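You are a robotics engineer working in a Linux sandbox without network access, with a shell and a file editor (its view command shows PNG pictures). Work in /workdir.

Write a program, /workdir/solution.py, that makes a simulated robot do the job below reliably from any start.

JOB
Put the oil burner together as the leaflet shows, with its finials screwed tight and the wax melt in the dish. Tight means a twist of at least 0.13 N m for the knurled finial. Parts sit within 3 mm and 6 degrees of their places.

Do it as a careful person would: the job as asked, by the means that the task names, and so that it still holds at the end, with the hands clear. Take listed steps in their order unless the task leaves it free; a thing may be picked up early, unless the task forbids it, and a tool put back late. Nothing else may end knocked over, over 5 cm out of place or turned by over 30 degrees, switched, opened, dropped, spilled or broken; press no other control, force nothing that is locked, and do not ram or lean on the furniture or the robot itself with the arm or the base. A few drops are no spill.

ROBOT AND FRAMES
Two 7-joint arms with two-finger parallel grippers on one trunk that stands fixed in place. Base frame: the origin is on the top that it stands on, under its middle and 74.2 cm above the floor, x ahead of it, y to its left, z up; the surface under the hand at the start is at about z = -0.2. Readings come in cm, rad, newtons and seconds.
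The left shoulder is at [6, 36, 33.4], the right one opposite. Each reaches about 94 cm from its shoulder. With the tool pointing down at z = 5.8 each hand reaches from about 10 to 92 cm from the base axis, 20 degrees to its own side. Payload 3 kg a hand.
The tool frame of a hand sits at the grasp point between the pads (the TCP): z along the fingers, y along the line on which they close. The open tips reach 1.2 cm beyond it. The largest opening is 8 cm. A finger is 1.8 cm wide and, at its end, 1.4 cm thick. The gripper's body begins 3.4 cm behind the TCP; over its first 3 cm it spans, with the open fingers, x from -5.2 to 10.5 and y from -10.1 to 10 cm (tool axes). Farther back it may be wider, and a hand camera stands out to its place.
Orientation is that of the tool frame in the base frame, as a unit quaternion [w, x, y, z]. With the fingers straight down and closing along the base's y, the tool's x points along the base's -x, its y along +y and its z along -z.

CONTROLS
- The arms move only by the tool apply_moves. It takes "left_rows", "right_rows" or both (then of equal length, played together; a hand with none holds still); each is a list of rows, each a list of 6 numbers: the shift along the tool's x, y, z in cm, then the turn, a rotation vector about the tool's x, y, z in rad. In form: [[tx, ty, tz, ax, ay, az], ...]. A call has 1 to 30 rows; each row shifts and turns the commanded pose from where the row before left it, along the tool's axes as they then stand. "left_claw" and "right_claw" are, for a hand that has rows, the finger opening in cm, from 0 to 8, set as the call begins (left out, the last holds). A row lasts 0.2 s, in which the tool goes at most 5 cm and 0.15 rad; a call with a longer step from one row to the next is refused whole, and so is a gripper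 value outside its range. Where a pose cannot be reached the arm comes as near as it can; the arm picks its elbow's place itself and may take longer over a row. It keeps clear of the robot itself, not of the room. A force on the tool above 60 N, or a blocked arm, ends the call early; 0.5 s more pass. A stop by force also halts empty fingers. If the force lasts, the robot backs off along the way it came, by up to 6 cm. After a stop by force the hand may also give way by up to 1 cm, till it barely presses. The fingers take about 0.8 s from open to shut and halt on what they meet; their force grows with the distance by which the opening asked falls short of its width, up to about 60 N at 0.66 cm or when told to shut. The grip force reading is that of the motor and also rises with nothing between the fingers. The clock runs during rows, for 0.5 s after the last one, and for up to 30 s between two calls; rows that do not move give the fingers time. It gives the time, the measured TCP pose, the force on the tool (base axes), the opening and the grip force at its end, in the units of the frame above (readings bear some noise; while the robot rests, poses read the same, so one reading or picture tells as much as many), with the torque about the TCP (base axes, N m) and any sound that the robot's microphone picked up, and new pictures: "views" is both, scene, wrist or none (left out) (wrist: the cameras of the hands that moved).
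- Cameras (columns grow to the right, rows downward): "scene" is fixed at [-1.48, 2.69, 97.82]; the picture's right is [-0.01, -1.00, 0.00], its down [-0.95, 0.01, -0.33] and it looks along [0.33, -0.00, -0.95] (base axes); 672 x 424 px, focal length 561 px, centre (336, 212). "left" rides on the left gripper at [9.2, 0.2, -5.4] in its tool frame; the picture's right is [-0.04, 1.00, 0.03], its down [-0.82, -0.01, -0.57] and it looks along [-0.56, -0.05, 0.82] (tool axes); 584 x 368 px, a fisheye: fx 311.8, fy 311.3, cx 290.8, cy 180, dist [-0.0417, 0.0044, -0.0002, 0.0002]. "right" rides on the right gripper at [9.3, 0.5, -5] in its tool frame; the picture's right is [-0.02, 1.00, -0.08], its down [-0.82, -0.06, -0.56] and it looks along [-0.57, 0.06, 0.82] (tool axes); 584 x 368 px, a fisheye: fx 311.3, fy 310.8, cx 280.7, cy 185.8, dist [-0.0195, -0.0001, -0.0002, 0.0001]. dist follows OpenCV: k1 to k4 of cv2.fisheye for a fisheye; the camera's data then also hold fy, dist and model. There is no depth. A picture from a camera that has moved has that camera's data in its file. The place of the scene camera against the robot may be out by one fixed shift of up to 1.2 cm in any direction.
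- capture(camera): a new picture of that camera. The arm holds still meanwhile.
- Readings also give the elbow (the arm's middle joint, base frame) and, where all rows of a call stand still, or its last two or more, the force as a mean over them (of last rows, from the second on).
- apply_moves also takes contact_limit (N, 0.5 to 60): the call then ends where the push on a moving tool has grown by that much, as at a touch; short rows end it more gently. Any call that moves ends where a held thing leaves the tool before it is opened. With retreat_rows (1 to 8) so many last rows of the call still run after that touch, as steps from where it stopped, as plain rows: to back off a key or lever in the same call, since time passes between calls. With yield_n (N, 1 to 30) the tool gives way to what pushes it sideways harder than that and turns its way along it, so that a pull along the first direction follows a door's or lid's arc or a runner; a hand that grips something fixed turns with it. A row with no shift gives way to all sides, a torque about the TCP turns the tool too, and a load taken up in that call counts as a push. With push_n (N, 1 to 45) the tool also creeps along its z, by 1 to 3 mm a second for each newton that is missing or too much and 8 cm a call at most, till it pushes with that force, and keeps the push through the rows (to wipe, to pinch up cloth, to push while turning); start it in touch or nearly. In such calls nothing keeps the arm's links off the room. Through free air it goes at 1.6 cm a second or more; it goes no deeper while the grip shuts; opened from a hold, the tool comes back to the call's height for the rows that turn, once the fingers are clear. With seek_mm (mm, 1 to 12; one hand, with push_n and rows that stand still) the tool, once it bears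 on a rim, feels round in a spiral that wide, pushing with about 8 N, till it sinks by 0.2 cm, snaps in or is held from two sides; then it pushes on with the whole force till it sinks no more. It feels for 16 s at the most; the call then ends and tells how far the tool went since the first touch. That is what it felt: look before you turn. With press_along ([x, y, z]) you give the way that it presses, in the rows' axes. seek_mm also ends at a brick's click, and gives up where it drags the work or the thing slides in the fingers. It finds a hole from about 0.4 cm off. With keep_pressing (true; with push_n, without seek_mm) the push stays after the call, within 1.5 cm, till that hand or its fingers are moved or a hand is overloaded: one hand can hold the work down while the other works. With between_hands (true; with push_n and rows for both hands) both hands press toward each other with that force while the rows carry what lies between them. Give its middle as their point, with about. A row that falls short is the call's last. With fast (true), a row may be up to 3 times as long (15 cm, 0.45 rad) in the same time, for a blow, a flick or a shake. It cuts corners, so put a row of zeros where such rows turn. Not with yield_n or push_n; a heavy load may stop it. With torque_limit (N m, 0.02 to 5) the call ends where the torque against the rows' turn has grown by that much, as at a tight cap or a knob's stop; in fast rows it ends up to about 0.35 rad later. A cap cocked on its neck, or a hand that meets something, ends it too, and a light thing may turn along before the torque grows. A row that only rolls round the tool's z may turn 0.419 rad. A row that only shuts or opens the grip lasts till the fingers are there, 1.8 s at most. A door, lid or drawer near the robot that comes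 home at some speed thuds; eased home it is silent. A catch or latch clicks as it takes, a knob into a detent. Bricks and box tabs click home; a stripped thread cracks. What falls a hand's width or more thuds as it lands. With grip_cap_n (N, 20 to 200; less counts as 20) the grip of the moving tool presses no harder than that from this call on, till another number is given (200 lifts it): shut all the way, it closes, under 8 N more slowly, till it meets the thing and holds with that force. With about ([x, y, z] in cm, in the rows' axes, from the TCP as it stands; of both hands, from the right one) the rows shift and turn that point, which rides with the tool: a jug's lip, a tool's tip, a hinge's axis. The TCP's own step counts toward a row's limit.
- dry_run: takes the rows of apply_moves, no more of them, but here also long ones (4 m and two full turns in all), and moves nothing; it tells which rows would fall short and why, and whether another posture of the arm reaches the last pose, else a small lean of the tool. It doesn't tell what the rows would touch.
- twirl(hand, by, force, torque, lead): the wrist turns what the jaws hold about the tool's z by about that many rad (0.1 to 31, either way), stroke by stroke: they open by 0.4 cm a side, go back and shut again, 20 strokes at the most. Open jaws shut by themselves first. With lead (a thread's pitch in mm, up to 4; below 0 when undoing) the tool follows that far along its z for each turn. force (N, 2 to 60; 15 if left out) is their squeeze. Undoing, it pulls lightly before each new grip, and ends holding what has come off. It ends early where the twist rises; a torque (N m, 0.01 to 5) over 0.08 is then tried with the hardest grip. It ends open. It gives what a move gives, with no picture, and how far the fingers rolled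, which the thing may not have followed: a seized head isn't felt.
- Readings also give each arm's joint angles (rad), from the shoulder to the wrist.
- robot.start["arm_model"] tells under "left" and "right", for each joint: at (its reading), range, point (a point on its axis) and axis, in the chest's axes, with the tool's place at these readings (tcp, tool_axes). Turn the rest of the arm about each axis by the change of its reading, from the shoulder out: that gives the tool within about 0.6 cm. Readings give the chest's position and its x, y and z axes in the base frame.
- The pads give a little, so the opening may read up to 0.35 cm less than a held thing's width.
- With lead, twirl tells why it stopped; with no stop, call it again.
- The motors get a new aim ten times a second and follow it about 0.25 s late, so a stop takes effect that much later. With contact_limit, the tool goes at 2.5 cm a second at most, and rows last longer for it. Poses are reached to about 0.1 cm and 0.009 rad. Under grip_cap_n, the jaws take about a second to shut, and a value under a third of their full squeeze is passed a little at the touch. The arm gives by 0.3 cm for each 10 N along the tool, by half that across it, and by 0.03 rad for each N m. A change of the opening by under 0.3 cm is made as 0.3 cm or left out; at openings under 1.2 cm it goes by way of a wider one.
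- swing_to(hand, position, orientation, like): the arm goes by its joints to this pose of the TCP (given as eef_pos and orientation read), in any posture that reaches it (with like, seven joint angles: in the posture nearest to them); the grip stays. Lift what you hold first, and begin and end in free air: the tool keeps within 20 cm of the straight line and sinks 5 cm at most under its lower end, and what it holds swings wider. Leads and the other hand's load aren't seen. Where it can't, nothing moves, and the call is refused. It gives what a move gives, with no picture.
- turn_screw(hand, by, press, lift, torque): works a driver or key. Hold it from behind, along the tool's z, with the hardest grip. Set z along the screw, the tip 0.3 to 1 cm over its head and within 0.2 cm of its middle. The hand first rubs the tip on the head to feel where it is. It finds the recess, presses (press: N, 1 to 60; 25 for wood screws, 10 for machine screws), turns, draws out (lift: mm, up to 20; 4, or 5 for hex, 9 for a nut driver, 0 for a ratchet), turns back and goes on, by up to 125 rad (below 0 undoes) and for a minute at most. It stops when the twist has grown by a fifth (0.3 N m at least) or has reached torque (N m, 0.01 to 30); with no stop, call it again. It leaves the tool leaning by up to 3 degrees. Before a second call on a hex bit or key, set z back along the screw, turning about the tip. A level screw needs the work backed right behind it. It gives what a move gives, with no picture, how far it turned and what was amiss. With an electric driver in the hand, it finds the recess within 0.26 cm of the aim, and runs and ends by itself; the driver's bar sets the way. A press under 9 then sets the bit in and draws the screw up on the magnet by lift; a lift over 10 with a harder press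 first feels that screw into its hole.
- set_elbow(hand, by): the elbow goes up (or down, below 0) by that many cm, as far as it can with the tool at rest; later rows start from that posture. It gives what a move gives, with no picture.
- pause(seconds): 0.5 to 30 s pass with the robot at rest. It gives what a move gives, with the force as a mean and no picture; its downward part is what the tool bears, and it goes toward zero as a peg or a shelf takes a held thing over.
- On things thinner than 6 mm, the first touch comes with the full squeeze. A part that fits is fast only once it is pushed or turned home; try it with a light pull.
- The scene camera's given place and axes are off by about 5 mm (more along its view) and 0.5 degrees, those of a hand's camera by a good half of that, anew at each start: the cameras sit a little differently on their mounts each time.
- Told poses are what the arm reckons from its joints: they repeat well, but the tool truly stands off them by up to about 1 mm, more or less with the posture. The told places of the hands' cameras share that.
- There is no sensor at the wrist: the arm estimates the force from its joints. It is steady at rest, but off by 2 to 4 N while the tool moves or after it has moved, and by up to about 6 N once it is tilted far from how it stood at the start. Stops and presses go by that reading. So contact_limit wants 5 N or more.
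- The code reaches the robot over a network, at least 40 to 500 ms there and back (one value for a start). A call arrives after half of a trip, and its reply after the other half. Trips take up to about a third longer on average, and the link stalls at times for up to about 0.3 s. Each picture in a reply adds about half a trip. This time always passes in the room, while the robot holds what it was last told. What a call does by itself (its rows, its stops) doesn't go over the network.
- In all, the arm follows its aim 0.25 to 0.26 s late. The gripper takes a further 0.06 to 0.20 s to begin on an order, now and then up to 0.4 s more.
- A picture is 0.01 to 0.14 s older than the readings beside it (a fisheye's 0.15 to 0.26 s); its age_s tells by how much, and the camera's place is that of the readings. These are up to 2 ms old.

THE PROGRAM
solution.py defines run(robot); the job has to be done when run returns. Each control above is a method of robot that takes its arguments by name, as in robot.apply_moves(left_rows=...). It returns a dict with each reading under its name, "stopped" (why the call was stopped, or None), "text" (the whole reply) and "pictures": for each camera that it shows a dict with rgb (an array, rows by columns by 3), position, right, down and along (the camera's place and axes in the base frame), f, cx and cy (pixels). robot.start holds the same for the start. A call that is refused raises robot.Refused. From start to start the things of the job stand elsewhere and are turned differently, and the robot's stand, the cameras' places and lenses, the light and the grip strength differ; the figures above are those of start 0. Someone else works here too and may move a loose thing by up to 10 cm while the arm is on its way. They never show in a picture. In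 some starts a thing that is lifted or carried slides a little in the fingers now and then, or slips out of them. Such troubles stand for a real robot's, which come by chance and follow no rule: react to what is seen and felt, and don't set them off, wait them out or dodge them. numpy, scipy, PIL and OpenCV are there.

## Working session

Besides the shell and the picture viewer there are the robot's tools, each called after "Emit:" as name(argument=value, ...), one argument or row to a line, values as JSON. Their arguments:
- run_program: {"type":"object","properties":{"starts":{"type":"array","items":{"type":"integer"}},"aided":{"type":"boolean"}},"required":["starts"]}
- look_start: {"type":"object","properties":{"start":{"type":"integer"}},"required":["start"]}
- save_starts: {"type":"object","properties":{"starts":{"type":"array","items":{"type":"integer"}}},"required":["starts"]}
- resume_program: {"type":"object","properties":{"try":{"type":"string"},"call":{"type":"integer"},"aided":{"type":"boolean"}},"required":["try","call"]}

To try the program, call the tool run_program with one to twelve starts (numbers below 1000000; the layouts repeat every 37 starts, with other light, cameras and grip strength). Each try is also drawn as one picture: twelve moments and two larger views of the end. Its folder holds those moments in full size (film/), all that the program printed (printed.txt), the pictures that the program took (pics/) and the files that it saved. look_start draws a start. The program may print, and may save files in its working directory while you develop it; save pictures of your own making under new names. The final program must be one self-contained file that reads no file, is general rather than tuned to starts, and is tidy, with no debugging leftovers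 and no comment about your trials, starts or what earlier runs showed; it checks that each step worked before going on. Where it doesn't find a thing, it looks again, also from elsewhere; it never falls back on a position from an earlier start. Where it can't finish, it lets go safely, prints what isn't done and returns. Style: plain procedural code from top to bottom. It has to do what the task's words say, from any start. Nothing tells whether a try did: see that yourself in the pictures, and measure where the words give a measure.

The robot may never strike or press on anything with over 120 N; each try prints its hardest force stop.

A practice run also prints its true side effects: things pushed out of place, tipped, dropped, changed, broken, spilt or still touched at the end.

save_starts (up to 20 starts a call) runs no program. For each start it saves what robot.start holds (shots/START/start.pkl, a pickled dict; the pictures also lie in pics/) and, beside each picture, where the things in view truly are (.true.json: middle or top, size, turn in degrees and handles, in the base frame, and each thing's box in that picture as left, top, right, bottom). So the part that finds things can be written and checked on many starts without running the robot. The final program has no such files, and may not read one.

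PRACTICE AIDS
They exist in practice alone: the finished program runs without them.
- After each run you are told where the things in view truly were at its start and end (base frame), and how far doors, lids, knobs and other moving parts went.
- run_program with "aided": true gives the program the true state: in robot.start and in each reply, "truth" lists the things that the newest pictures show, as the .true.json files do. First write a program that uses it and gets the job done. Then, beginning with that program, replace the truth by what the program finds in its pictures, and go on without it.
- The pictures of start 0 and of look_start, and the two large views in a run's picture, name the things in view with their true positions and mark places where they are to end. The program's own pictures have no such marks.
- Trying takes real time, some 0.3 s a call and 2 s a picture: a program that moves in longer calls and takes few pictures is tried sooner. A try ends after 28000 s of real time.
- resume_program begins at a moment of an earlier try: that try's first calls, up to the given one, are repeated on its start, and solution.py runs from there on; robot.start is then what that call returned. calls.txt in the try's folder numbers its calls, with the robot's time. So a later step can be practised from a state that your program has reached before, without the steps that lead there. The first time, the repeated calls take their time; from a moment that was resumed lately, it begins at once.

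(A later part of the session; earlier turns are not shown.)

```bash
cd /workdir && wc -l src/* && cat dev/build.sh && cat src/j_task.py
```

```text
   74 src/a_head.py
   62 src/b_geom.py
   68 src/c_view.py
  208 src/d_fit.py
  166 src/e_find.py
  162 src/f_room.py
   67 src/g_arm.py
  178 src/h_move.py
  193 src/i_plan.py
  514 src/j_task.py
 1692 total
#!/bin/bash
cd /workdir; if [ "$1" = final ]; then cat src/[a-z]_*.py > solution.py; else cat src/[a-z]_*.py dev/hooks.py > solution.py; fi
python3 -c "import ast;ast.parse(open('solution.py').read())"; wc -l solution.py


# ---------------------------------------------------------------- getting to know the table

def clear_the_stage(job):
    """Lift both hands over everything, and park the left arm out of the way."""
    (park_p,), (park_R,) = forward(job.arms["left"], LEFT_PARK)[:2]
    p, R = pose(job, "left")
    rows = rows_through([(p, R), (np.r_[p[:2], 38], R), (park_p, park_R)])
    noted(job, job.robot.apply_moves(left_rows=np.array(rows).tolist()))
    with suppress(job.robot.Refused):
        swing(job, "left", park_p, park_R, LEFT_PARK)
    p, R = pose(job)
    slide(job, np.r_[p[:2], 38], R)


def survey(job):
    """Pictures of the whole table, each time from other places than the time before."""
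    views = []
    for x, y, yaw in SURVEYS[job.surveys % len(SURVEYS)]:
        stop = np.array([x, y, 34.0]), down(yaw, 25)
        if job.room is None:
            follow(job, path_through(job, [stop]))
        else:
            travel(job, *stop)
        if job.now["right_finger_gap"] < 7.5:
            set_gap(job, 8)
        views.append(look(job))
    job.surveys += 1
    return views


def find_base(job):
    """Find the base, measure it and the camera's mount from close by, and take stock of the parts."""
    views = []
    while job.base is None:
        if job.surveys >= len(SURVEYS):
            raise Setback("the work board is not to be seen")
        views += survey(job)
        job.white = median_tint(views, grid(np.arange(7, 14), np.arange(-20, 21), 0))
        job.base = find_board(views, job.white)
    cloth = to_world(job.base, grid(np.arange(-7, 14), np.r_[-27:-9, 9:27], -PLATE_THICK))
    job.green = median_tint(views, cloth) - job.white
    job.eye = views[0].told_eye
    for stops in ([], [(0, 25), (60, -15), (120, 20), (180, 0), (-40, -5)]):
        for yaw, pitch in stops:
            travel(job, *plan_look(job, job.base.p + 3 * Z, line_of_sight(yaw, 32 - pitch), 20))
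            views.append(look(job))
        job.base, job.mount = calibrate([aimed(view, np.zeros(6)) for view in views], job.base)
        views = [masked(aimed(view, job.mount)) for view in views]
        job.leaflet = find_leaflet(job, [view for view in views if view.eye[2] > 35])
        take_stock(job, views)
    if edge_share(views, job.base) < 0.5:
        raise Setback("the burner's base is not to be made out")


def is_new(job, part, but=None):
    """Whether this sighting is good, and of something other than the parts that are known."""
    points = to_world(part, np.outer([0.2, 0.5, 0.8], part.height * Z))
    return part.rating > SURE and all(outside_by(other, points).min() > 0.2
                                      for other in job.loose + job.fitted if other is not but)


def take_stock(job, views):
    """Find the loose parts, and map what else stands on the table."""
    cells, filled = find_clutter(job, views)
    tall = cells[filled & (cells[..., 2] > 12)]
    job.loose = []
    for name in sorted(KINDS, key=lambda name: (name == "shield", -KINDS[name].radius)):
        tinted = [coloured(job, view, name) for view in views]
        for fallen in (False, True):
            for part in search(job, tinted, name, *TABLE_AREA, fallen) if missing(job, name) else []:
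                middle = middle_of(part)
                on_clutter = name == "shield" and part.rating < 0.55 and (flat(tall - middle) < 2).any()
                if missing(job, name) and not on_clutter:
                    part = refine(job, tinted, part.rest, True)
                    job.loose += [part] if is_new(job, part) else []
    job.room = np.vstack([robot_balls(job), leaflet_balls(job.leaflet)])
    job.clutter = clutter_surface(cells, filled, job.loose)


def missing(job, name):
    return KINDS[name].count - sum(part.name == name for part in job.loose + job.fitted)


def past(view, part):
    """The view without the pixels that this part covers."""
    hull = cv2.convexHull(trace(view, part)[1].astype(np.int32))
    return changed(view, clear=cv2.fillConvexPoly(view.clear.copy(), hull, 0))


def follow_base(job, views):
    """Move the base, and all that is on the board, to where these views show it, if they show it well."""
    old, span, fits = job.base, (0, -0.5, 0.5, -1, 1), []
    if sum(sample(view.clear, trace(view, old)[1]).sum() for view in views) < 70:
        return
    for shift in grid(span, span, 0).reshape(-1, 3):
        fit, _ = fit_edges(views, changed(old, p=old.p + shift), [0.1, 0.1, 0, 0, 0, 0.01, 0], (7, 4, 2, 2))
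        fits.append(changed(fit, edges=edge_share(views, fit) - 0.1 * flat(fit.p - old.p)))
        if fits[0].edges > 0.58:
            break
    base = max(fits, key=lambda fit: fit.edges)
    if base.edges > 0.45:
        on_board = [part for part in job.loose if part.p[2] > old.p[2] - (PLATE_THICK + 0.3) * old.scale]
        for part in job.fitted + on_board:
            part.p = to_world(base, to_local(old, part.p))
        job.base = base


# ---------------------------------------------------------------- picking up

def sight(job, view, part):
    """The part as this view shows it, where it was or else nearby; None if it is gone."""
    still, _ = fit_edges([view], snap_to_colour([view], part, 0.45), [0.2, 0.2, 0, 0, 0, 0.1, 0], (5, 3, 2))
    still = rated([view], still)
    if still.rating > 0.55:
        return still
    middle = middle_of(part)
    for fallen in (False, True):
        for found in search(job, [view], part.name, middle - 12, middle + 12, fallen):
            if found.rating > still.rating + 0.1 and is_new(job, found, but=part):
                return found
    return still if is_new(job, still, but=part) else None


def close_in(job, part):
    """Look at the part from two sides, ending right over it; gives the grasp that fits what is seen last, or None."""
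    views, like = [], None
    for _ in range(7):
        for job.berth in berths(job):
            grasp = plan_grasp(job, part, like)
            if grasp is not None:
                break
        if grasp is not None and len(views) > 1 and miss(job, *grasp.poses[-1]) < 1:
            return grasp
        if grasp is None and len(views) > 2:
            return None
        if grasp is not None and views:
            travel(job, *grasp.poses[-1])
            like = grasp.poses[-1][1]
        else:
            yaw = yaw_of(pose(job)[1] if grasp is None else grasp.poses[0][1])
            side = 60 if yaw_of(pose(job)[1]) >= yaw else -60
            travel(job, *plan_look(job, middle_of(part), line_of_sight(yaw + side, 35)))
        if abs(job.now["right_finger_gap"] - opening_for(part)) > 0.3:
            set_gap(job, opening_for(part))
        view = coloured(job, look(job), part.name)
        seen = sight(job, view, part)
        if seen is None:
            job.loose = [other for other in job.loose if other is not part]
            raise Setback(f"the {part.name} is no longer where it was")
        shift = flat(middle_of(seen) - middle_of(part))
        views = (views if shift < 0.5 else []) + [view]
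        fits = [refine(job, views, at_rest(guess), True) for guess in ([seen, part] if 0.1 < shift < 0.5 else [seen])]
        vars(part).update(vars(max(fits, key=lambda fit: fit.rating)))
    raise Setback(f"the views of the {part.name} do not agree")


def push_free(job, part):
    """Slide a part that is too hemmed in to be grasped a little way toward open ground."""
    push = plan_push(job, part)
    if push is None:
        raise Setback(f"there is no grasp of the {part.name}")
    start, *_, end, over = push.poses
    job.failed.append(start)
    set_gap(job, 0)
    travel(job, *over)
    settle(job, *start, 0.4, contact_limit=8)
    slide(job, *end, 0.2, contact_limit=7)
    slide(job, job.aim[0] + HOVER * Z, job.aim[1])


def draw_back(job):
    """Take the hand out of the work: straight up over the burner, elsewhere back along its fingers."""
    p, R = job.aim
    if flat(p - job.base.p) < 7:
        hangs = 2 if job.held is None else job.held.p[2] + 1.5
        goal = np.r_[p[:2], max(p[2], to_world(job.base, ROD_HEIGHT * Z)[2] + 1.5 + hangs)]
        return slide(job, goal, R, 0.5, contact_limit=20)
    return slide(job, p - 5 * R[:, 2], R) if p[2] < floor_height(job, p) + 9 else None


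def take_hold(job, part, grasp):
    p, R = grasp.poses[0]
    if falls_short(job, rows_through([job.aim, (p, R)], 2)):
        raise Setback(f"the arm does not reach the {part.name} this way")
    settle(job, p - (part.height - part.hold + 1) * R[:, 2], R, 0.5, contact_limit=8)
    settle(job, p, R, 0.25, within=0.45, contact_limit=8)
    held = in_hand(grasp.part, *pose(job))
    set_gap(job, 0)
    if not holds(job, part):
        raise Setback(f"the fingers missed the {part.name}")
    job.loose = [other for other in job.loose if other is not part]
    job.held = changed(held, p=held.p - to_world(held, held.hold * Z) * Y)


def square_up(job):
    """Slide a ring that only the fingertips hold square onto its rails, where the fingers get down beside them.

    Gives whether it did so and let go of the ring.
    """
    ring = in_world(job.held, *job.aim)
    _, aside, above = to_local(job.base, ring.p) - [0, RAILS_ASIDE, RAIL_HEIGHT - PLATE_THICK]
    skew = (turn_of(job.base.R.T @ ring.R)[2] + np.pi / 6) % (np.pi / 3) - np.pi / 6
    if job.held.p[2] < PAD_TIP - 0.15 or abs(above) > 0.3 or abs(aside) + abs(skew) < 0.15:
        return False
    R = spin(Z, -skew) @ job.aim[1]
    slide(job, ring.p - aside * job.base.R[:, 1] - R @ job.held.p, R, 0.3, contact_limit=8)
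    ring = let_go(job, HOVER)
    job.loose.append(changed(ring, rest=ring))
    return True


def easiest(job, name):
    """The loose part of this kind with the best grasp."""
    parts = [part for part in job.loose if part.name == name]
    if len(parts) > 1:
        parts.sort(key=lambda part: getattr(plan_grasp(job, part), "cost", np.inf))
    return parts[0]


# ---------------------------------------------------------------- putting down

def check_grip(job):
    """See how the part sits in the fingers by now; gives the view past it."""
    view, held = coloured(job, look(job), job.held.name), job.held
    own = changed(view, eye=(view.eye - view.p) @ view.R, axes=view.axes @ view.R)
    spread = [0.2, 0.03, 0.2, 0, 0.1, 0.1 * (held.name == "ring"), 0]
    touch, middle = to_world(held, held.hold * Z), middle_of(held)

    def fit_from(guess):
        return rated([own], fit_edges([own], guess, spread, (8, 5, 3, 2))[0])

    fits = []
    for aside, slid, swung in grid((0, -0.5, 0.5), (0, -0.4, 0.4, 0.8, 1.2), (0, -0.2, 0.2)).reshape(-1, 3):
        R = spin(Y, swung)
        fits.append(fit_from(changed(held, p=touch + R @ (held.p - touch) + [aside, 0, slid], R=R @ held.R)))
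        if fits[0].edges > 0.7 and fits[0].colour > 0.4:
            break
    fit = max(fits, key=lambda fit: fit.edges + fit.colour / 4 - np.linalg.norm(middle_of(fit) - middle) / 5)
    if held.name == "ring":
        fits = [fit_from(changed(fit, R=fit.R @ R)) for R in spin(Z, np.linspace(-0.3, 0.3, 11))]
        fit = max(fits, key=lambda fit: fit.rating)
    # One picture tells little of a shift along its line of sight.
    has_slid = np.linalg.norm(np.cross(middle_of(fit) - middle, unit(middle - own.eye))) > 0.15
    if fit.edges > 0.3 and (has_slid or held.name in ("ring", "column")):
        job.held = fit
    return past(view, in_world(job.held, view.p, view.R))


def lower(job, height, mouth):
    """Lower the tool by feel to this height, slowly at the height mouth; gives by how much it stays above.

    A part that only rubs is sent on for as long as it gets any farther.
    """
    above = np.inf
    for limit in (6, 7, 8, 9, 10):
        for goal, stride in ((max(mouth - 0.6, height + 0.6), 0.12), (height + 0.6, 0.3), (height - 0.5, 0.12)):
            p, R = job.aim
            if p[2] > goal + 0.3 and slide(job, np.r_[p[:2], goal], R, stride, contact_limit=limit):
                break
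        before, above = above, pose(job)[0][2] - height
        if above < HOME_WITHIN or above > before - 0.15:
            break
    return above


def let_go(job, rise):
    """Open the fingers and lift the hand by so much; gives the part where it was left."""
    p, R = job.aim
    held, job.held = job.held, None
    set_gap(job, 2 * held.radius * held.scale + 0.6)
    slide(job, p + 2 * Z, R, 0.7)
    slide(job, p + rise * Z, R)
    return in_world(held, p, R)


def set_aside(job):
    """Put the held part on a free spot of the board, upright if the grasp allows, to take it again from there."""
    tips_at = np.degrees(np.arctan2(2 * job.held.radius, job.held.height))
    leans = [lean for lean in range(-35, 36, 5) if abs(lean) < 0.85 * tips_at] + [-90, 90]
    leans += [] if job.held.name in TUBES else [-120, 120, 180]
    release = plan_release(job, free_spots(job, job.held), leans)
    travel(job, *release.poses[1])
    check_grip(job)
    p, R = plan_release(job, [release.seat], leans, like=release.poses[0][1]).poses[0]
    slide(job, p + Z, R, 0.5, contact_limit=8)
    if lower(job, p[2], p[2]) > 1:
        raise Setback(f"the hand met something before the {job.held.name} was down")
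    part = let_go(job, 4)
    if tilt(part.R) < 45:
        part = changed(part, p=release.seat.p, R=part.R if part.name == "ring" else np.eye(3))
    else:
        job.failed.append((p, R))
    job.loose.append(changed(part, rest=part))


def seat_of(job, step):
    """The step's part as it stands when it is home."""
    part = home_of(step)
    return changed(part, p=to_world(job.base, part.p), R=job.base.R, scale=job.base.scale, cost=0.0)


def feel_round(job):
    """Press down lightly and feel round in a spiral; gives whether the part was caught before that ran out."""
    began = job.now["clock"]
    play(job, [np.zeros(6)] * 2, push_n=8, seek_mm=3, press_along=(-job.aim[1][2]).tolist())
    return job.now["clock"] - began < 14


def put_home(job, step):
    """Bring the held part over its seat, lower it by feel and let go of it."""
    name, _, meets, home = step
    scale = job.base.scale
    over = (ROD_HEIGHT + (3 if name in ("dish", "melt") else 1.8) - home) * scale
    mouth = (meets - home) * scale
    short = THREAD * (name == "finial")

    def release_pose(like):
        return plan_release(job, [seat_of(job, step)], like=like).poses[0]

    p, R = release_pose(None)
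    travel(job, p + over * Z, R)
    for _ in range(3):
        follow_base(job, [check_grip(job)])
        p, R = release_pose(R)
        if pose(job)[0][2] > p[2] + mouth + 4:
            settle(job, p + over * Z, R)
            settle(job, p + (mouth + 1) * Z, R, 0.5, contact_limit=8)
            check_grip(job)
            p, R = release_pose(R)
        settle(job, p + (mouth + 0.35) * Z, R, 0.4, contact_limit=8)
        above, on_thread = lower(job, p[2] + short, p[2] + mouth), False
        if above > HOME_WITHIN:
            # The part may be home and only have slid in the fingers.
            check_grip(job)
            p, R = release_pose(R)
            above = pose(job)[0][2] - p[2] - short
        if above > (mouth - 0.3 if name in ("column", "ring") else HOME_WITHIN):
            on_thread = feel_round(job) and name == "finial"
            above = lower(job, p[2] + short, p[2] + mouth)
        if (abs(above) < HOME_WITHIN or on_thread) and flat(pose(job)[0] - p) < 0.7:
            let_go(job, max(over, HOVER))
            return
        slide(job, np.r_[job.aim[0][:2], p[2] + mouth + 1.2], R, 0.7)
    raise Setback(f"the {name} does not go home")


def see_seat(job, step, proud=0.0):
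    """The step's part as it is seen at or about its seat, or None. Seated, it stands at most this proud of home."""
    views = []
    for again in range(3):
        seat = seat_of(job, step)
        view = None if again else look(job)
        if again or np.linalg.norm(pixels(view, middle_of(seat)) - view.centre) > 100 or view.eye[2] > 32:
            yaw = yaw_of(pose(job)[1])
            travel(job, *plan_look(job, middle_of(seat), line_of_sight(yaw + (60 if yaw < 100 else -120), 30)))
            view = look(job)
        views.append(coloured(job, view, seat.name))
        follow_base(job, views)
        seat = seat_of(job, step)
        guess = changed(seat, p=seat.p + 0.7 * proud * Z)
        fit = rated(views, fit_edges(views, guess, [0.06, 0.06, 0.3] + [0.03] * 3 + [0], (5, 3, 2, 2))[0])
        off = middle_of(fit) - middle_of(seat)
        is_plain = fit.edges > (0.4 if seat.name == "finial" else 0.48)
        if is_plain and np.linalg.norm(off - np.clip(off[2], 0, proud) * Z) < HOME_WITHIN and tilt(fit.R) < 5:
            return changed(seat, seated=True, seen=fit)
    guesses = [snap_to_colour(views, changed(seat, p=seat.p + up * Z), 1.5) for up in (0, 0.5, 1.0)]
    fit = max((refine(job, views, guess, True) for guess in guesses), key=lambda fit: fit.rating)
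    return changed(fit, seated=False) if fit.rating > SURE else None


def roll_to(job, angle, **options):
    """Roll the wrist to this joint angle, following the thread; gives the angle that it went."""
    before = job.now["right_joint angles"][6]
    count = int(abs(angle - before) / 0.4) + 1
    play(job, [np.array([0, 0, LEAD / (2 * np.pi), 0, 0, 1]) * (angle - before) / count] * count, **options)
    return job.now["right_joint angles"][6] - before


def tighten(job, p, torque, by):
    """Twirl the finial between the open fingers, which stand at p; gives whether its twist rose to this torque."""
    roll_to(job, job.arms["right"].range[6, 0] + 1.85)
    settle(job, p, down(yaw_of(pose(job)[1])))
    set_gap(job, job.now["right_finger_gap"], force=200)
    reply = noted(job, job.robot.twirl(hand="right", by=by, force=40, torque=torque, lead=10 * LEAD))
    return "rose to the torque" in reply["text"]


def screw_down(job, step):
    """Run the finial down its rod in long strokes of the wrist with a light grip, then tighten it."""
    width = 2 * KINDS["finial"].radius * job.base.scale
    first, last = job.arms["right"].range[6] + [0.35, -0.35]
    p, R = seat_of(job, step).p + (PAD_TIP + 0.4) * Z, down(yaw_of(pose(job)[1]))
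    travel(job, p + 3 * Z, R)
    set_gap(job, width + 0.9)
    settle(job, p, R, 0.4, contact_limit=8)
    turned = 0.0
    for _ in range(12):
        roll_to(job, first)
        settle(job, p, down(yaw_of(pose(job)[1])))
        set_gap(job, 0, force=20)
        if abs(job.now["right_finger_gap"] - width) > 0.4:
            raise Setback("the finial is not on its rod")
        stroke = roll_to(job, last, torque_limit=0.35)
        turned += stroke
        set_gap(job, width + 0.9)
        if stroke < 1 or turned > 2 * np.pi * THREAD * job.base.scale / LEAD:
            break
    for twist in TWISTS:
        if tighten(job, p, twist, 4):
            tighten(job, p, twist + 0.05, 0.6)
            slide(job, p + HOVER * Z, job.aim[1], 1.5)
            return
    raise Setback("the finial does not come tight")


# ---------------------------------------------------------------- the job

def back_out(job):
    """After a setback: draw the hand back, and set down what it still holds."""
    if job.held is None and job.now["right_finger_force"] > 5:
        set_gap(job, job.now["right_finger_gap"] + 0.9)
    draw_back(job)
    if job.held is not None:
        set_aside(job)


def fetch(job, name):
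    """Take a part of this kind; gives whether the hand now holds it in a way that suits its seat."""
    if missing(job, name) and job.next is None:
        take_stock(job, survey(job))
        return False
    part, job.next = job.next or easiest(job, name), None
    grasp = close_in(job, part)
    if grasp is None:
        push_free(job, part)
        return False
    take_hold(job, part, grasp)
    if name == "ring" and square_up(job):
        return False
    if slide(job, job.aim[0] + 1.5 * Z, job.aim[1], 0.5, contact_limit=15) or draw_back(job):
        raise Setback(f"the {name} does not come free")
    if not grasp.direct:
        set_aside(job)
        job.next = job.loose[-1]
    return grasp.direct


def try_step(job, step):
    """One go at a step; gives whether its part is home."""
    name = step[0]
    if not job.carried:
        job.carried = fetch(job, name)
        if not job.carried:
            return False
        put_home(job, step)
    part = see_seat(job, step, THREAD * (name == "finial")) if missing(job, name) else None
    if name == "finial" and part is not None and part.seated:
        screw_down(job, step)
        part = see_seat(job, step)
        if part is None or not part.seated:
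            raise Setback("the finial is not down on the ring")
    job.carried = False
    if part is None:
        return False
    (job.fitted if part.seated else job.loose).append(part)
    job.next = None if part.seated else part
    return part.seated


def do_step(job, step):
    job.failed, job.berth, set_back = [], BERTHS[0], False
    for _ in range(30):
        try:
            if set_back:
                back_out(job)
            set_back = False
            if try_step(job, step):
                return
        except (Setback, job.robot.Refused) as trouble:
            print(f"{step[0]}: {trouble}")
            job.failed.append(job.chosen)
            job.berth, set_back = min(job.berth, berths(job)[0]), True
    raise Setback(f"the {step[0]} could not be fitted")


def leave(job):
    """End with empty fingers, well over the work."""
    try:
        back_out(job)
    except (Setback, job.robot.Refused) as trouble:
        print(trouble)
    if job.held is not None:
        lower(job, floor_height(job, pose(job)[0]), 0)
        let_go(job, HOVER)
    slide(job, *raised(job, *pose(job), 28))


def run(robot):
    job = Record(robot=robot, now={}, arms={hand: load_arm(robot.start, hand) for hand in ("left", "right")},
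                 mount=np.zeros(6), surveys=0, base=None, room=None, loose=[], fitted=[], held=None,
                 next=None, carried=False, failed=[], berth=BERTHS[0])
    noted(job, robot.start)
    try:
        clear_the_stage(job)
        find_base(job)
        for step in STEPS:
            do_step(job, step)
            job.base.built += 1
    except (Setback, robot.Refused) as trouble:
        print(f"Stopped: {trouble}. Not done: " + ", ".join(step[0] for step in STEPS[len(job.fitted):]))
    if job.room is not None:
        leave(job)
```

```bash
cd /workdir && cat dev/hooks.py dev/inject.py dev/lg.sh dev/ed.py
```

```text
# ---- DEV HOOKS
import pickle, time, traceback
np.set_printoptions(precision=2, suppress=True, linewidth=200)
_LOG, _TXT, _J = [], [], [None]
_NAMES = {'cup': 'candle cup', 'tea light': 'tea light', 'shield': 'wind shield', 'ring': 'dish ring', 'column': 'wooden column', 'dish': 'ceramic dish', 'melt': 'wax melt', 'finial': 'finial'}
def _say(*a):
    _TXT.append(f"{_J[0].now['clock']:.0f} " + ' '.join(f'{x:.2f}' if isinstance(x, (float, np.floating)) else str(x) for x in a))
def _err(part):
    T = [t for t in _J[0].now.get('truth') or [] if _NAMES[part.name] in t['name']]
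    m = middle_of(part); s = f"{part.name}{m} t{tilt(part.R):.0f} c{getattr(part,'colour',0):.2f} e{getattr(part,'edges',0):.2f}"
    if not T: return s
    t = min(T, key=lambda t: np.linalg.norm(m - t['centre'])); return s + f" err{m - t['centre']} T{t['tilt']}"
def _wrap(name, after):
    f = globals()[name]
    def g(job, *a, **k):
        _J[0] = job; before = dict(vars(job))
        try: r = f(job, *a, **k)
        except Setback as e:
            if not getattr(e, 'said', 0): _say('SETBACK', name, e); e.said = 1
            raise
        after(job, r, before, *a, **k); return r
    globals()[name] = g
def _plain(x): return {k: v for k, v in vars(x).items() if k not in ('outline', 'rest', 'seen')} if x is not None else None
def _look(job, v, b):
    c = dict(job.now['pictures']['right']); c['rgb'] = cv2.imencode('.png', c['rgb'])[1]
    c.update(p=v.p, R=v.R, gap=v.gap, truth=job.now.get('truth'), mount=job.mount, base=_plain(job.base), held=_plain(job.held), clock=job.now['clock'],
             room=job.room, clutter=getattr(job,"clutter",None), white=getattr(job, 'white', None), green=getattr(job, 'green', None), q=job.now['right_joint angles'], ql=job.now['left_joint angles'],
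             tag=[f.name for f in traceback.extract_stack() if f.name not in ('g', '_look')][-1], loose=[_plain(p) for p in job.loose], fitted=[_plain(p) for p in job.fitted])
    _LOG.append(c)
def _world(job, h):
    p, R = pose(job); return changed(h, p=p + R @ h.p, R=R @ h.R)
def _play(job, r, b, rows, hand='right', **k):
    t = job.now['text']
    if r or 'out of reach' in t or 'heard' in t or 'seek_mm' in k:
        _say('  stop', pose(job)[0], job.now['right_wrist_force'], list(k), [l[:110] for l in t.split('\n') if not l.startswith(('left_', 'right_', 'chest', 'clock', 'right joints', 'left joints', 'stops so', 'stopped in'))])
_wrap('look', _look); _wrap('play', _play)
_wrap('take_stock', lambda job, r, b, v: _say('stock #%d' % len(_LOG), job.base.p, job.base.scale, job.mount, *['\n     ' + _err(p) for p in job.loose]))
_wrap('sight', lambda job, r, b, v, p: _say('  sight #%d' % (len(_LOG) - 1), r and _err(r)))
_wrap('push_free', lambda job, r, b, p: _say('PUSHED', _err(p), job.failed[-1][0], pose(job)[0]))
_wrap('close_in', lambda job, r, b, p: r and _say('GRASP', _err(p), 'direct', r.direct, 'room', r.room, 'tilt', tilt(-r.poses[0][1]), 'cost', r.cost))
_wrap('square_up', lambda job, r, b: _say('  square', r, b['held'].p))
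_wrap('take_hold', lambda job, r, b, p, g: _say('  held', job.now['right_finger_gap'], _err(_world(job, job.held))))
_wrap('check_grip', lambda job, r, b: _say('  grip #%d' % (len(_LOG) - 1), job.held.p - b['held'].p, np.degrees(turn_of(job.held.R @ b['held'].R.T)), _err(_world(job, job.held))))
_wrap('follow_base', lambda job, r, b, v: _say('  base', job.base is not b['base'], job.base.p - b['base'].p, edge_share(v, job.base)))
_wrap('lower', lambda job, r, b, *a: _say('  lower', r))
_wrap('see_seat', lambda job, r, b, s, *a: _say('SEAT #%d' % (len(_LOG) - 1), r and (r.seated, getattr(r,'seen',r).p - seat_of(job, s).p, _err(getattr(r,'seen',r)))))
_wrap('set_aside', lambda job, r, b: _say('ASIDE', _err(job.loose[-1])))
_wrap('screw_down', lambda job, r, b, s: _say('SCREWED'))
_wrap('falls_short', lambda job, r, b, rows: r and _say('  SHORT', job.robot.dry_run(right_rows=np.array(rows[:30]).tolist())['text'][20:170]))
_wrap('travel', lambda job, r, b, p, R: None)
_wrap('back_out', lambda job, r, b: None)
_wrap('try_step', lambda job, r, b, s: None)
_TR = []
class _Proxy:
    def __init__(self, r): self._r = r
    def __getattr__(self, n):
        f = getattr(self._r, n)
        if n in ('start', 'Refused'): return f
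        def g(**k):
            r = f(**k); rows = np.array(k.get('right_rows') or [[0] * 6])
            who = [x.name for x in traceback.extract_stack() if x.name not in ('g', 'play', 'slide')][-2:]
            if 'right_eef_pos' in r:
                _TR.append(f"{len(_TR) + 1} {r['clock']:.1f} {'/'.join(who)} {n if n != 'apply_moves' else ''} {len(rows)}{rows.sum(0)} { {a: b for a, b in k.items() if 'rows' not in a} } p{np.array(r['right_eef_pos'])} q{np.array(r['right_joint angles'])} F{np.array(r['right_wrist_force'])} M{np.array(r['right_moment'])} g{r['right_finger_gap']} "
                    + str([l[:160] for l in r['text'].split('\n') if not l.startswith(('left_', 'right_', 'chest', 'clock', 'right joints', 'left joints', 'stops so', 'stopped in'))]) + (' STOP ' + str(r['stopped'])[:70] if r['stopped'] else ''))
            return r
        return g
_print, _SAID = print, set()
def print(t):
    if str(t) not in _SAID: _print(t)
    _SAID.add(str(t))
_run = run
def run(robot):
    try: _run(_Proxy(robot))
    except Exception: _say(traceback.format_exc()); _print('EXC', traceback.format_exc()[-150:])
    finally:
        open('trace.txt', 'w').write('\n'.join(_TR) + '\n'); open('log.txt', 'w').write('\n'.join(_TXT) + '\n')
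        _print('fitted', len(_J[0].fitted), 'clock', _J[0].now['clock'], 'cpu', round(time.process_time()))
        pickle.dump(_LOG, open('log.pkl', 'wb'))

# ---- DEV fault injection: open the fingers early in a carry
STEPS_ALL = STEPS
_DROPS = {'cup': 1, 'tea light': 1, 'column': 2, 'ring': 1, 'finial': 2, 'dish': 1, 'melt': 1}
_UNTIL = 12
_follow = follow
def follow(job, path):
    if job.held is not None and _DROPS.get(job.held.name) and tilt(_world(job, job.held).R) < 20:
        rng = np.random.default_rng(int(job.now['clock'] * 1000))
        _DROPS[job.held.name] -= 1
        n = int(rng.uniform(0, 0.5) * len(path))
        if n: _follow(job, path[:n])
        _say('INJECT', _err(_world(job, job.held)))
        play(job, rows_along(job, path[n:n + 3]), right_claw=float(job.now['right_finger_gap'] + 1.0))
    _follow(job, path)
_do_step = do_step
def do_step(job, step):
    if len(job.fitted) >= _UNTIL: raise Setback('enough')
    _do_step(job, step)
#!/bin/bash
cat /workdir/runs/$1/${2:-log}.txt | sed 's/array//g; s/np.float64//g; s/\([ \[-]\)0\./\1./g; s/  */ /g; s/\[ /[/g; s/ \]/]/g'
def rep(f,a,b,n=1):
    p='/workdir/src/'+f; s=open(p).read(); assert s.count(a)>=1,(f,a); assert n!=1 or s.count(a)==1,('many',f,a); open(p,'w').write(s.replace(a,b))
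def fn(f,name,new):
    import re
    p='/workdir/src/'+f; s=open(p).read(); a=s.index('def '+name+'('); m=re.search(r'\n\n\n(?=\S)',s[a:]); b=a+m.start() if m else len(s.rstrip('\n'))
    s=s[:a]+new.strip('\n')+s[b:] if new.strip() else s[:a].rstrip('\n')+s[b:]
    open(p,'w').write(s)
```

```bash
cd /workdir && for r in 032_start152 032_start155 032_start156; do echo == $r; dev/lg.sh $r | grep -n -i "tea light" | cut -c1-200 | head -30; done; ls runs | grep 03[12]
```

```text
== 032_start152
5: tea light[14.51 -.37 1.12] t0 c0.77 e0.78 err[-.19 .03 .32] T0 
18: tea light[14.63 -.46 .79] t0 c0.67 e0.70 err[-.07 -.06 -.01] T0 
41: tea light[14.67 -.35 .79] t0 c0.79 e0.86 err[-.03 .05 -.01] T0 
61:185 sight #28 tea light[14.69 -.35 .79] t0 c0.54 e0.68 err[-.01 .05 -.01] T0
62:190 sight #29 tea light[14.55 -.39 .79] t0 c0.46 e0.65 err[-.15 .01 -.01] T0
63:190 GRASP tea light[14.66 -.38 .79] t0 c0.52 e0.61 err[-.04 .02 -.01] T0 direct True room 1.50 tilt 10.00 cost .48
64:197 held 3.28 tea light[14.66 -.42 .78] t0 c0.52 e0.61 err[-.04 -.02 -.02] T0
65:199 INJECT tea light[15.57 -.64 7.23] t0 c0.52 e0.61 err[-.03 .06 -.07] T0
66:201 SETBACK play the tea light slipped out of the fingers
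68:207 SEAT #31 (True, ([-.01, -. , -.16]), 'tea light[27.59 7.46 4.05] t0 c-.00 e0.52 err[12.09 8.26 3.25] T0')
== 032_start155
5: tea light[18.39 -14.81 -.52] t0 c0.72 e0.84 err[-.01 -.51 -.42] T0 
18: tea light[18.41 -14.34 -.06] t0 c0.49 e0.75 err[.01 -.04 .04] T0 
37: tea light[18.47 -14.34 -.06] t0 c0.83 e0.85 err[.07 -.04 .04] T0 
57:221 sight #24 tea light[18.36 -14.34 -.06] t0 c0.47 e0.66 err[-.04 -.04 .04] T0
58:224 sight #25 tea light[18.38 -14.4 -.06] t0 c0.46 e0.62 err[-.02 -.1 .04] T0
59:224 GRASP tea light[18.42 -14.35 -.06] t0 c0.48 e0.66 err[.02 -.05 .04] T0 direct True room 1.50 tilt 10.00 cost 1.45
60:233 held 3.23 tea light[18.42 -14.35 -.05] t0 c0.48 e0.66 err[.02 .05 .05] T0
61:240 INJECT tea light[24.6 -4.67 15.65] t1 c0.48 e0.66 err[-. .03 -.05] T1
62:242 SETBACK play the tea light slipped out of the fingers
64:244 SEAT #26 (True, ([.01, .02, -.05]), 'tea light[30.03 8.11 3.26] t0 c0.00 e0.52 err[5.23 12.41 2.46] T0')
== 032_start156
5: tea light[10.07 -11.16 .67] t0 c0.73 e0.83 err[-.03 -.06 .17] T0 
18: tea light[10.03 -11.14 .46] t0 c0.67 e0.81 err[-.07 -.04 -.04] T0 
41: tea light[10.05 -11.1 .46] t0 c0.79 e0.84 err[-.05 -. -.04] T0 
61:188 sight #28 tea light[10.14 -11.09 .46] t0 c0.83 e0.72 err[.04 .01 -.04] T0
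62:199 sight #29 tea light[10.06 -11.19 .46] t0 c0.45 e0.77 err[-.04 -.09 -.04] T0
63:199 GRASP tea light[10.08 -11.15 .46] t0 c0.63 e0.69 err[-.02 -.05 -.04] T0 direct True room .78 tilt 10.00 cost 3.09
64:206 held 3.35 tea light[10.11 -11.1 .46] t0 c0.63 e0.69 err[.01 . -.04] T0
65:211 INJECT tea light[10.24 -10.38 21.9] t0 c0.63 e0.69 err[-.06 .02 -.] T0
66:212 SETBACK play the tea light slipped out of the fingers
68:218 SEAT #31 (True, ([. , -.01, -.14]), 'tea light[26.79 4.71 3.78] t0 c0.00 e0.48 err[16.79 15.31 3.28] T0')
031_start145
031_start146
031_start147
031_start148
031_start149
031_start150
032_start151
032_start152
032_start153
032_start154
032_start155
032_start156
```

```bash
cd /workdir && cat src/a_head.py src/e_find.py
```

```text
"""Put the oil burner together with the right arm and its hand camera.

Lengths are in cm and, unless a name says otherwise, in the base frame.
A part's own frame sits in the middle of its foot, with z along its axis.
"""
from contextlib import suppress
from types import SimpleNamespace as Record

import cv2
import numpy as np
from scipy import ndimage
from scipy.optimize import least_squares
from scipy.spatial.transform import Rotation

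X, Y, Z = np.eye(3)

# Nominal sizes; the common scale of the kit is measured on its base.
BOARD_HALF, BOARD_THICK, BOARD_AHEAD = np.array([12.5, 29.8]), 0.85, 3.37
PLATE_HALF, PLATE_THICK = 6.0, 1.5
GALLERY_RADIUS, GALLERY_HEIGHT, GALLERY_WIRE = 2.77, 0.35, 0.2
ROD_CIRCLE, ROD_RADIUS, ROD_HEIGHT = 4.53, 0.27, 8.56
LUG_RADIUS, HOLE_RADIUS, FERRULE = 1.06, 0.385, 0.58
RAIL_HEIGHT, RAILS_ASIDE, RAILS_APART = 1.0, 19.2, 6.0
LEAFLET_HALF, LEAFLET_HEIGHT, LEAFLET_LEAN, LEAFLET_PLAN = 21.0, 26.5, np.radians(27), -12.7

# The hand in the tool frame: palm, back block, camera, camera stalk, the palm's root and the flange.
PAD_TIP, WRIST_BEHIND = 1.2, 21.0
HAND_BODY = [[(-1.85, -10.1, -10), (1.85, 10.1, -3.4)], [(-5.3, -1.8, -10), (-1.8, 1.8, -4.6)],
             [(7, -2.4, -11), (10.8, 2.6, -6)], [(0, -1.6, -12), (9, 1.6, -9.2)],
             [(-2.9, -8, -11.8), (2.9, 8, -8.5)], [(-5, -5, -17), (5, 5, -10)]]
BOX_POINTS = np.array([(x, y, z) for x in (-1, 1) for y in (-1, 0, 1) for z in (-1, 1)])
GRIP_FORCE = 25
HOVER = 6.5
BERTHS = (2.5, 1.7, 0.9)  # how far to keep from other things; the smaller ones only where a part is hemmed in

# A part's body is a cylinder of this radius from low to high; top and bore are the radii of its upper rim.
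# The pads take it at the height hold. Its colour lies about hue, from the saturation vivid on.
FIELDS = "radius top bore low high height hold hue vivid count".split()
KINDS = {name: Record(**dict(zip(FIELDS, values))) for name, values in {
    "cup":       (2.10, 2.09, 1.89, 0.95, 1.70, 1.70, 1.40, -70, 0.50, 1),
    "tea light": (1.78, 1.77, 0.00, 0.00, 1.60, 1.60, 1.50, 14, 0.22, 1),
    "shield":    (2.53, 2.53, 2.27, 0.00, 5.30, 5.30, 4.10, None, 0.20, 1),
    "column":    (0.74, 0.77, 0.32, 0.00, 7.20, 7.20, 5.70, (-10, -42, -70), 0.30, 3),
    "ring":      (3.62, 3.62, 2.38, 0.00, 0.40, 0.40, 0.05, -72, 0.45, 1),
    "finial":    (0.98, 0.88, 0.00, 0.00, 1.20, 2.13, 0.90, -70, 0.55, 3),
    "dish":      (2.78, 2.77, 2.47, 0.85, 2.03, 2.03, 1.60, 172, 0.25, 1),
    "melt":      (1.51, 1.39, 0.00, 0.00, 1.77, 1.77, 1.55, 61, 0.35, 1),
}.items()}
TUBES = ("shield", "column")  # these are alike at both ends, and may fall over

# Pitches of the hand, in degrees, with which each part can be set on its seat. Between the rods the hand
# has to lean a little toward the camera's side.
PITCHES = {"cup": [-10], "tea light": [-10], "shield": [-10], "column": range(-30, 31, 5), "ring": [0],
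           "finial": range(-20, 21, 5), "dish": [-10, 0], "melt": [-10, 0, 10]}

# The leaflet's steps: the part, its rod (None in the middle), and the heights over the plate at which its
# foot first meets something and at which it is home.
STEPS = ([("cup", None, 0.55, 0.0), ("tea light", None, 1.7, 1.1), ("shield", None, 2.7, 0.0)]
         + [("column", rod, ROD_HEIGHT, 0.0) for rod in range(3)] + [("ring", None, ROD_HEIGHT, 7.2)]
         + [("finial", rod, ROD_HEIGHT, 7.6) for rod in range(3)]
         + [("dish", None, 7.6, 6.95), ("melt", None, 9.0, 8.1)])
HOME_WITHIN = 0.25
THREAD, LEAD = 0.5, 0.1  # how far a finial runs down its rod, in all and in one turn
TWISTS = (0.27, 0.27, 0.27, 0.22, 0.22, 0.18)  # N m, all over what the job asks for; the later ones for pads that slip

SURE = 0.42  # the rating from which a sighting counts
TABLE_AREA = (3, -56), (60, 50)
LEFT_PARK = [0.44, -0.3, -1.15, 2.1, -0.28, 1.2, 0.0]  # joint angles
SURVEYS = [[(47, -10, 0), (47, -38, 0), (27, -38, 0), (27, -10, 0), (27, 20, 0), (47, 20, 0)],
           [(38, 22, 20), (22, 4, 40), (26, -20, 40), (36, -42, -30), (46, -26, -20), (42, 4, -20)]]


class Setback(Exception):
    """A step went wrong and has to be taken up afresh."""


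# ---------------------------------------------------------------- finding parts

def floor_height(job, points, margin=0.0):
    """The height of the table, the board or the base's plate under these points."""
    local = to_local(job.base, points)[..., :2]
    off_board = (np.abs(local - [BOARD_AHEAD, 0]) > BOARD_HALF + margin).any(-1)
    off_plate = (np.abs(local) > PLATE_HALF + margin).any(-1)
    return job.base.p[2] - job.base.scale * (PLATE_THICK * off_plate + BOARD_THICK * off_board)


def on_floor(job, points):
    return points * [1, 1, 0] + floor_height(job, points)[..., None] * Z


def middle_of(part):
    return to_world(part, part.height / 2 * Z)


def coloured(job, view, name):
    """The view with a map of how much each pixel looks like this kind of part."""
    kind, tint = KINDS[name], view.tint - job.white
    if kind.hue is None:
        # The glass only warms what lies behind it; across the board's green, table and board read alike.
        warmth = tint @ unit(job.green[::-1] * [-1, 1]) / kind.vivid
        colour = np.clip(warmth, -1, 2.5)
    else:
        hue = np.degrees(np.arctan2(tint[..., 1:], tint[..., :1]))
        off = np.abs((hue - kind.hue + 180) % 360 - 180).min(2)
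        colour = np.clip(2 * flat(tint) / kind.vivid - 1, 0, 1) * np.clip((32 - off) / 14, 0, 1)
    colour = colour.astype(np.float32)
    tone = np.dstack([view.tone, 2 * colour]) if kind.hue is None else view.tone
    return changed(view, colour=colour, tone=tone)


def outside_by(part, points):
    """Roughly how far these points lie outside the part's material."""
    local = to_local(part, points)
    sideways = flat(local) - part.radius
    if part.name == "ring":
        lugs = flat(local[..., None, :] - ROD_CIRCLE * around(3)).min(-1) - LUG_RADIUS
        sideways = np.minimum(np.maximum(sideways, part.bore - flat(local)), lugs)
    return np.maximum(sideways, np.abs(local[..., 2] - part.height / 2) - part.height / 2)


def resting_poses(name, scale, fallen):
    """The ways in which such a part may rest on a floor, with its middle over the origin."""
    kind = KINDS[name]
    if name == "ring":
        foot = (0 if fallen else RAIL_HEIGHT) * Z
        return [make_part(name, foot, R, scale) for R in spin(Z, np.radians(np.arange(0, 120, 10)))]
    if fallen and name in TUBES:
        return [make_part(name, kind.radius * Z - kind.height / 2 * R[:, 2], R, scale)
                for R in turn(around(24)[:12] * np.pi / 2)]
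    return [make_part(name, np.zeros(3), np.eye(3), scale)]


def colour_guesses(job, views, name, corner, far_corner, count, fallen=False):
    """The poses in this area that best match the part's colour, the best first."""
    cell = 0.3
    points = on_floor(job, grid(*[np.arange(a - 7, b + 7, cell) for a, b in zip(corner[:2], far_corner)], 0)[:, :, 0])
    window = grid(np.arange(-23, 24) * cell, np.arange(-23, 24) * cell, 0)[:, :, 0]
    maps = [view.colour for view in views]
    if name == "shield":
        maps = [np.clip(colour, -0.5, 1) * (cv2.dilate(colour, np.ones((5, 5))) < 2.3) for colour in maps]
    poses, slices, scores = resting_poses(name, job.base.scale, fallen), {}, []
    for pose in poses:
        shares = (0.2, 0.5, 0.8) if name in TUBES else (0.55,) if name in ("finial", "melt") else (0.9,)
        heights = {round(to_world(pose, share * pose.height * Z)[2], 2) for share in shares}
        score = 0.0
        for height in heights:
            if height not in slices:
                colour, seen = mean_over_views(views, maps, points + height * Z)
                slices[height] = colour * np.minimum(seen / min(len(views), 2), 1)
            distance = outside_by(pose, window + height * Z)
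            inside, halo = distance < 0, (distance > 0.4) & (distance < 1.2)
            if name == "shield":
                inside &= distance > -0.6
            sides = [halo & (window @ side > 0) for side in around(4)]
            score = score + np.array([cv2.filter2D(slices[height], -1, inside / inside.sum() - side / side.sum())
                                      for side in sides])
        scores.append(score.min(0) / len(heights))
    best, which = np.max(scores, 0), np.argmax(scores, 0)
    peaks = 23 + np.argwhere(((best == ndimage.maximum_filter(best, 9)) & (best > 0.06))[23:-23, 23:-23])
    peaks = sorted(map(tuple, peaks), key=lambda at: -best[at])[:count]
    return [changed(poses[which[at]], p=poses[which[at]].p + points[at]) for at in peaks]


def snap_to_colour(views, part, reach):
    """The part shifted to where its colour best fills its silhouette, with that contrast."""
    span = np.linspace(-reach, reach, 2 * int(reach / 0.15) + 1)
    shifts = grid(span, span, 0).reshape(-1, 3)
    total, seen = np.zeros(len(shifts)), 5.0
    for view in views:
        points, spots, normals = trace(view, part)
        beyond = ((spots - spots[:, None]) * normals[:, None]).sum(2)
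        way = 1.0 * (beyond.max(1) < 0.7) - (beyond.min(1) > -0.7)
        outward = 2.5 * (way[:, None] * normals)[way != 0]
        spots = pixels(view, to_world(part, points[way != 0]) + shifts[:, None])
        contrast = np.tanh((sample(view.colour, spots - outward) - sample(view.colour, spots + outward)) / 0.4)
        clear = sample(view.clear, spots)
        total, seen = total + (contrast * clear).sum(1), seen + clear.sum(1)
    score = total / seen
    return changed(part, p=part.p + shifts[score.argmax()], colour=score.max())


def best_views(views, point, count):
    """The nearest views that show this point, if any do."""
    showing = [view for view in views if sample(view.clear, pixels(view, point[None]))[0] > 0.5] or views
    return sorted(showing, key=lambda view: np.linalg.norm(view.eye - point))[:count]


def turned_about_middle(part, vector):
    middle = middle_of(part)
    return changed(part, p=middle + turn(vector) @ (part.p - middle), R=turn(vector) @ part.R)


def rated(views, part):
    """The part with how well colour and edges bear it out; one that is half out of sight counts less."""
    part = changed(snap_to_colour(views, part, 0), edges=edge_share(views, part))
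    in_sight = max(sample(view.clear, trace(view, part)[1]).mean() for view in views)
    return changed(part, rating=(part.colour + 2 * part.edges) / 3 * min(in_sight / 0.75, 1))


def at_rest(part):
    """The plain resting pose from which the part was fitted, brought under where it is now."""
    return changed(part.rest, p=part.rest.p + (middle_of(part) - middle_of(part.rest)) * [1, 1, 0])


def may_rest(job, part):
    """Whether the part could stay like this: it lies, or there is a step for it to lean on."""
    under = middle_of(part) + (part.radius + 0.5) * around(12)
    on_cleats = np.abs(to_local(job.base, under)[:, :2]).max(1).min() < PLATE_HALF + 1.5
    return tilt(part.R) > 70 or part.name == "ring" or on_cleats or np.ptp(floor_height(job, under)) > 0.1


def refine(job, views, guess, thorough):
    """The part's pose by its edges: as guessed if that fits, else leaning or fallen."""
    views = best_views(views, middle_of(guess), 4)
    guess = changed(guess, rest=changed(guess, rest=None))
    is_ring = guess.name == "ring"
    level, _ = fit_edges(views, guess, [0.3, 0.3, 0.3 * is_ring, 0, 0, 0.2, 0], (5, 3, 2, 2))
    fits = [rated(views, level)]
    leans = [np.zeros(3)]
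    if thorough:
        leans += list(around(6) * min(0.4, 1.2 / guess.height))
        if guess.name in ("finial", "melt"):
            leans += [axis * angle for axis in around(8) for angle in (1.0, 1.6, 2.1)]
    for lean in leans:
        free = snap_to_colour(views, turned_about_middle(level, lean), 0.45)
        free, _ = fit_edges(views, free, [0.5] * 3 + [0.25] * 3 + [0], (7, 5, 3, 2, 2))
        if np.linalg.norm(free.p - level.p) > 0.25 or tilt(level.R.T @ free.R) > 8:
            fits.append(rated(views, free))
    return max(fits, key=lambda fit: fit.rating - (0 if fit is fits[0] else 0.05 if may_rest(job, fit) else 0.22))


def search(job, views, name, corner, far_corner, fallen=False):
    """What looks like this kind of part in this area, the best first."""
    wanted = KINDS[name].count
    count = 25 if fallen or name == "shield" else wanted + 8
    guesses = colour_guesses(job, views, name, corner, far_corner, count, fallen)
    guesses = [snap_to_colour(best_views(views, middle_of(guess), 5), guess, 1.2) for guess in guesses]
    guesses = sorted(guesses, key=lambda guess: -guess.colour)[:wanted + 3]
    found = [refine(job, views, guess, False) for guess in guesses if guess.colour > 0.2]
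    return sorted(found, key=lambda part: -part.rating)
```

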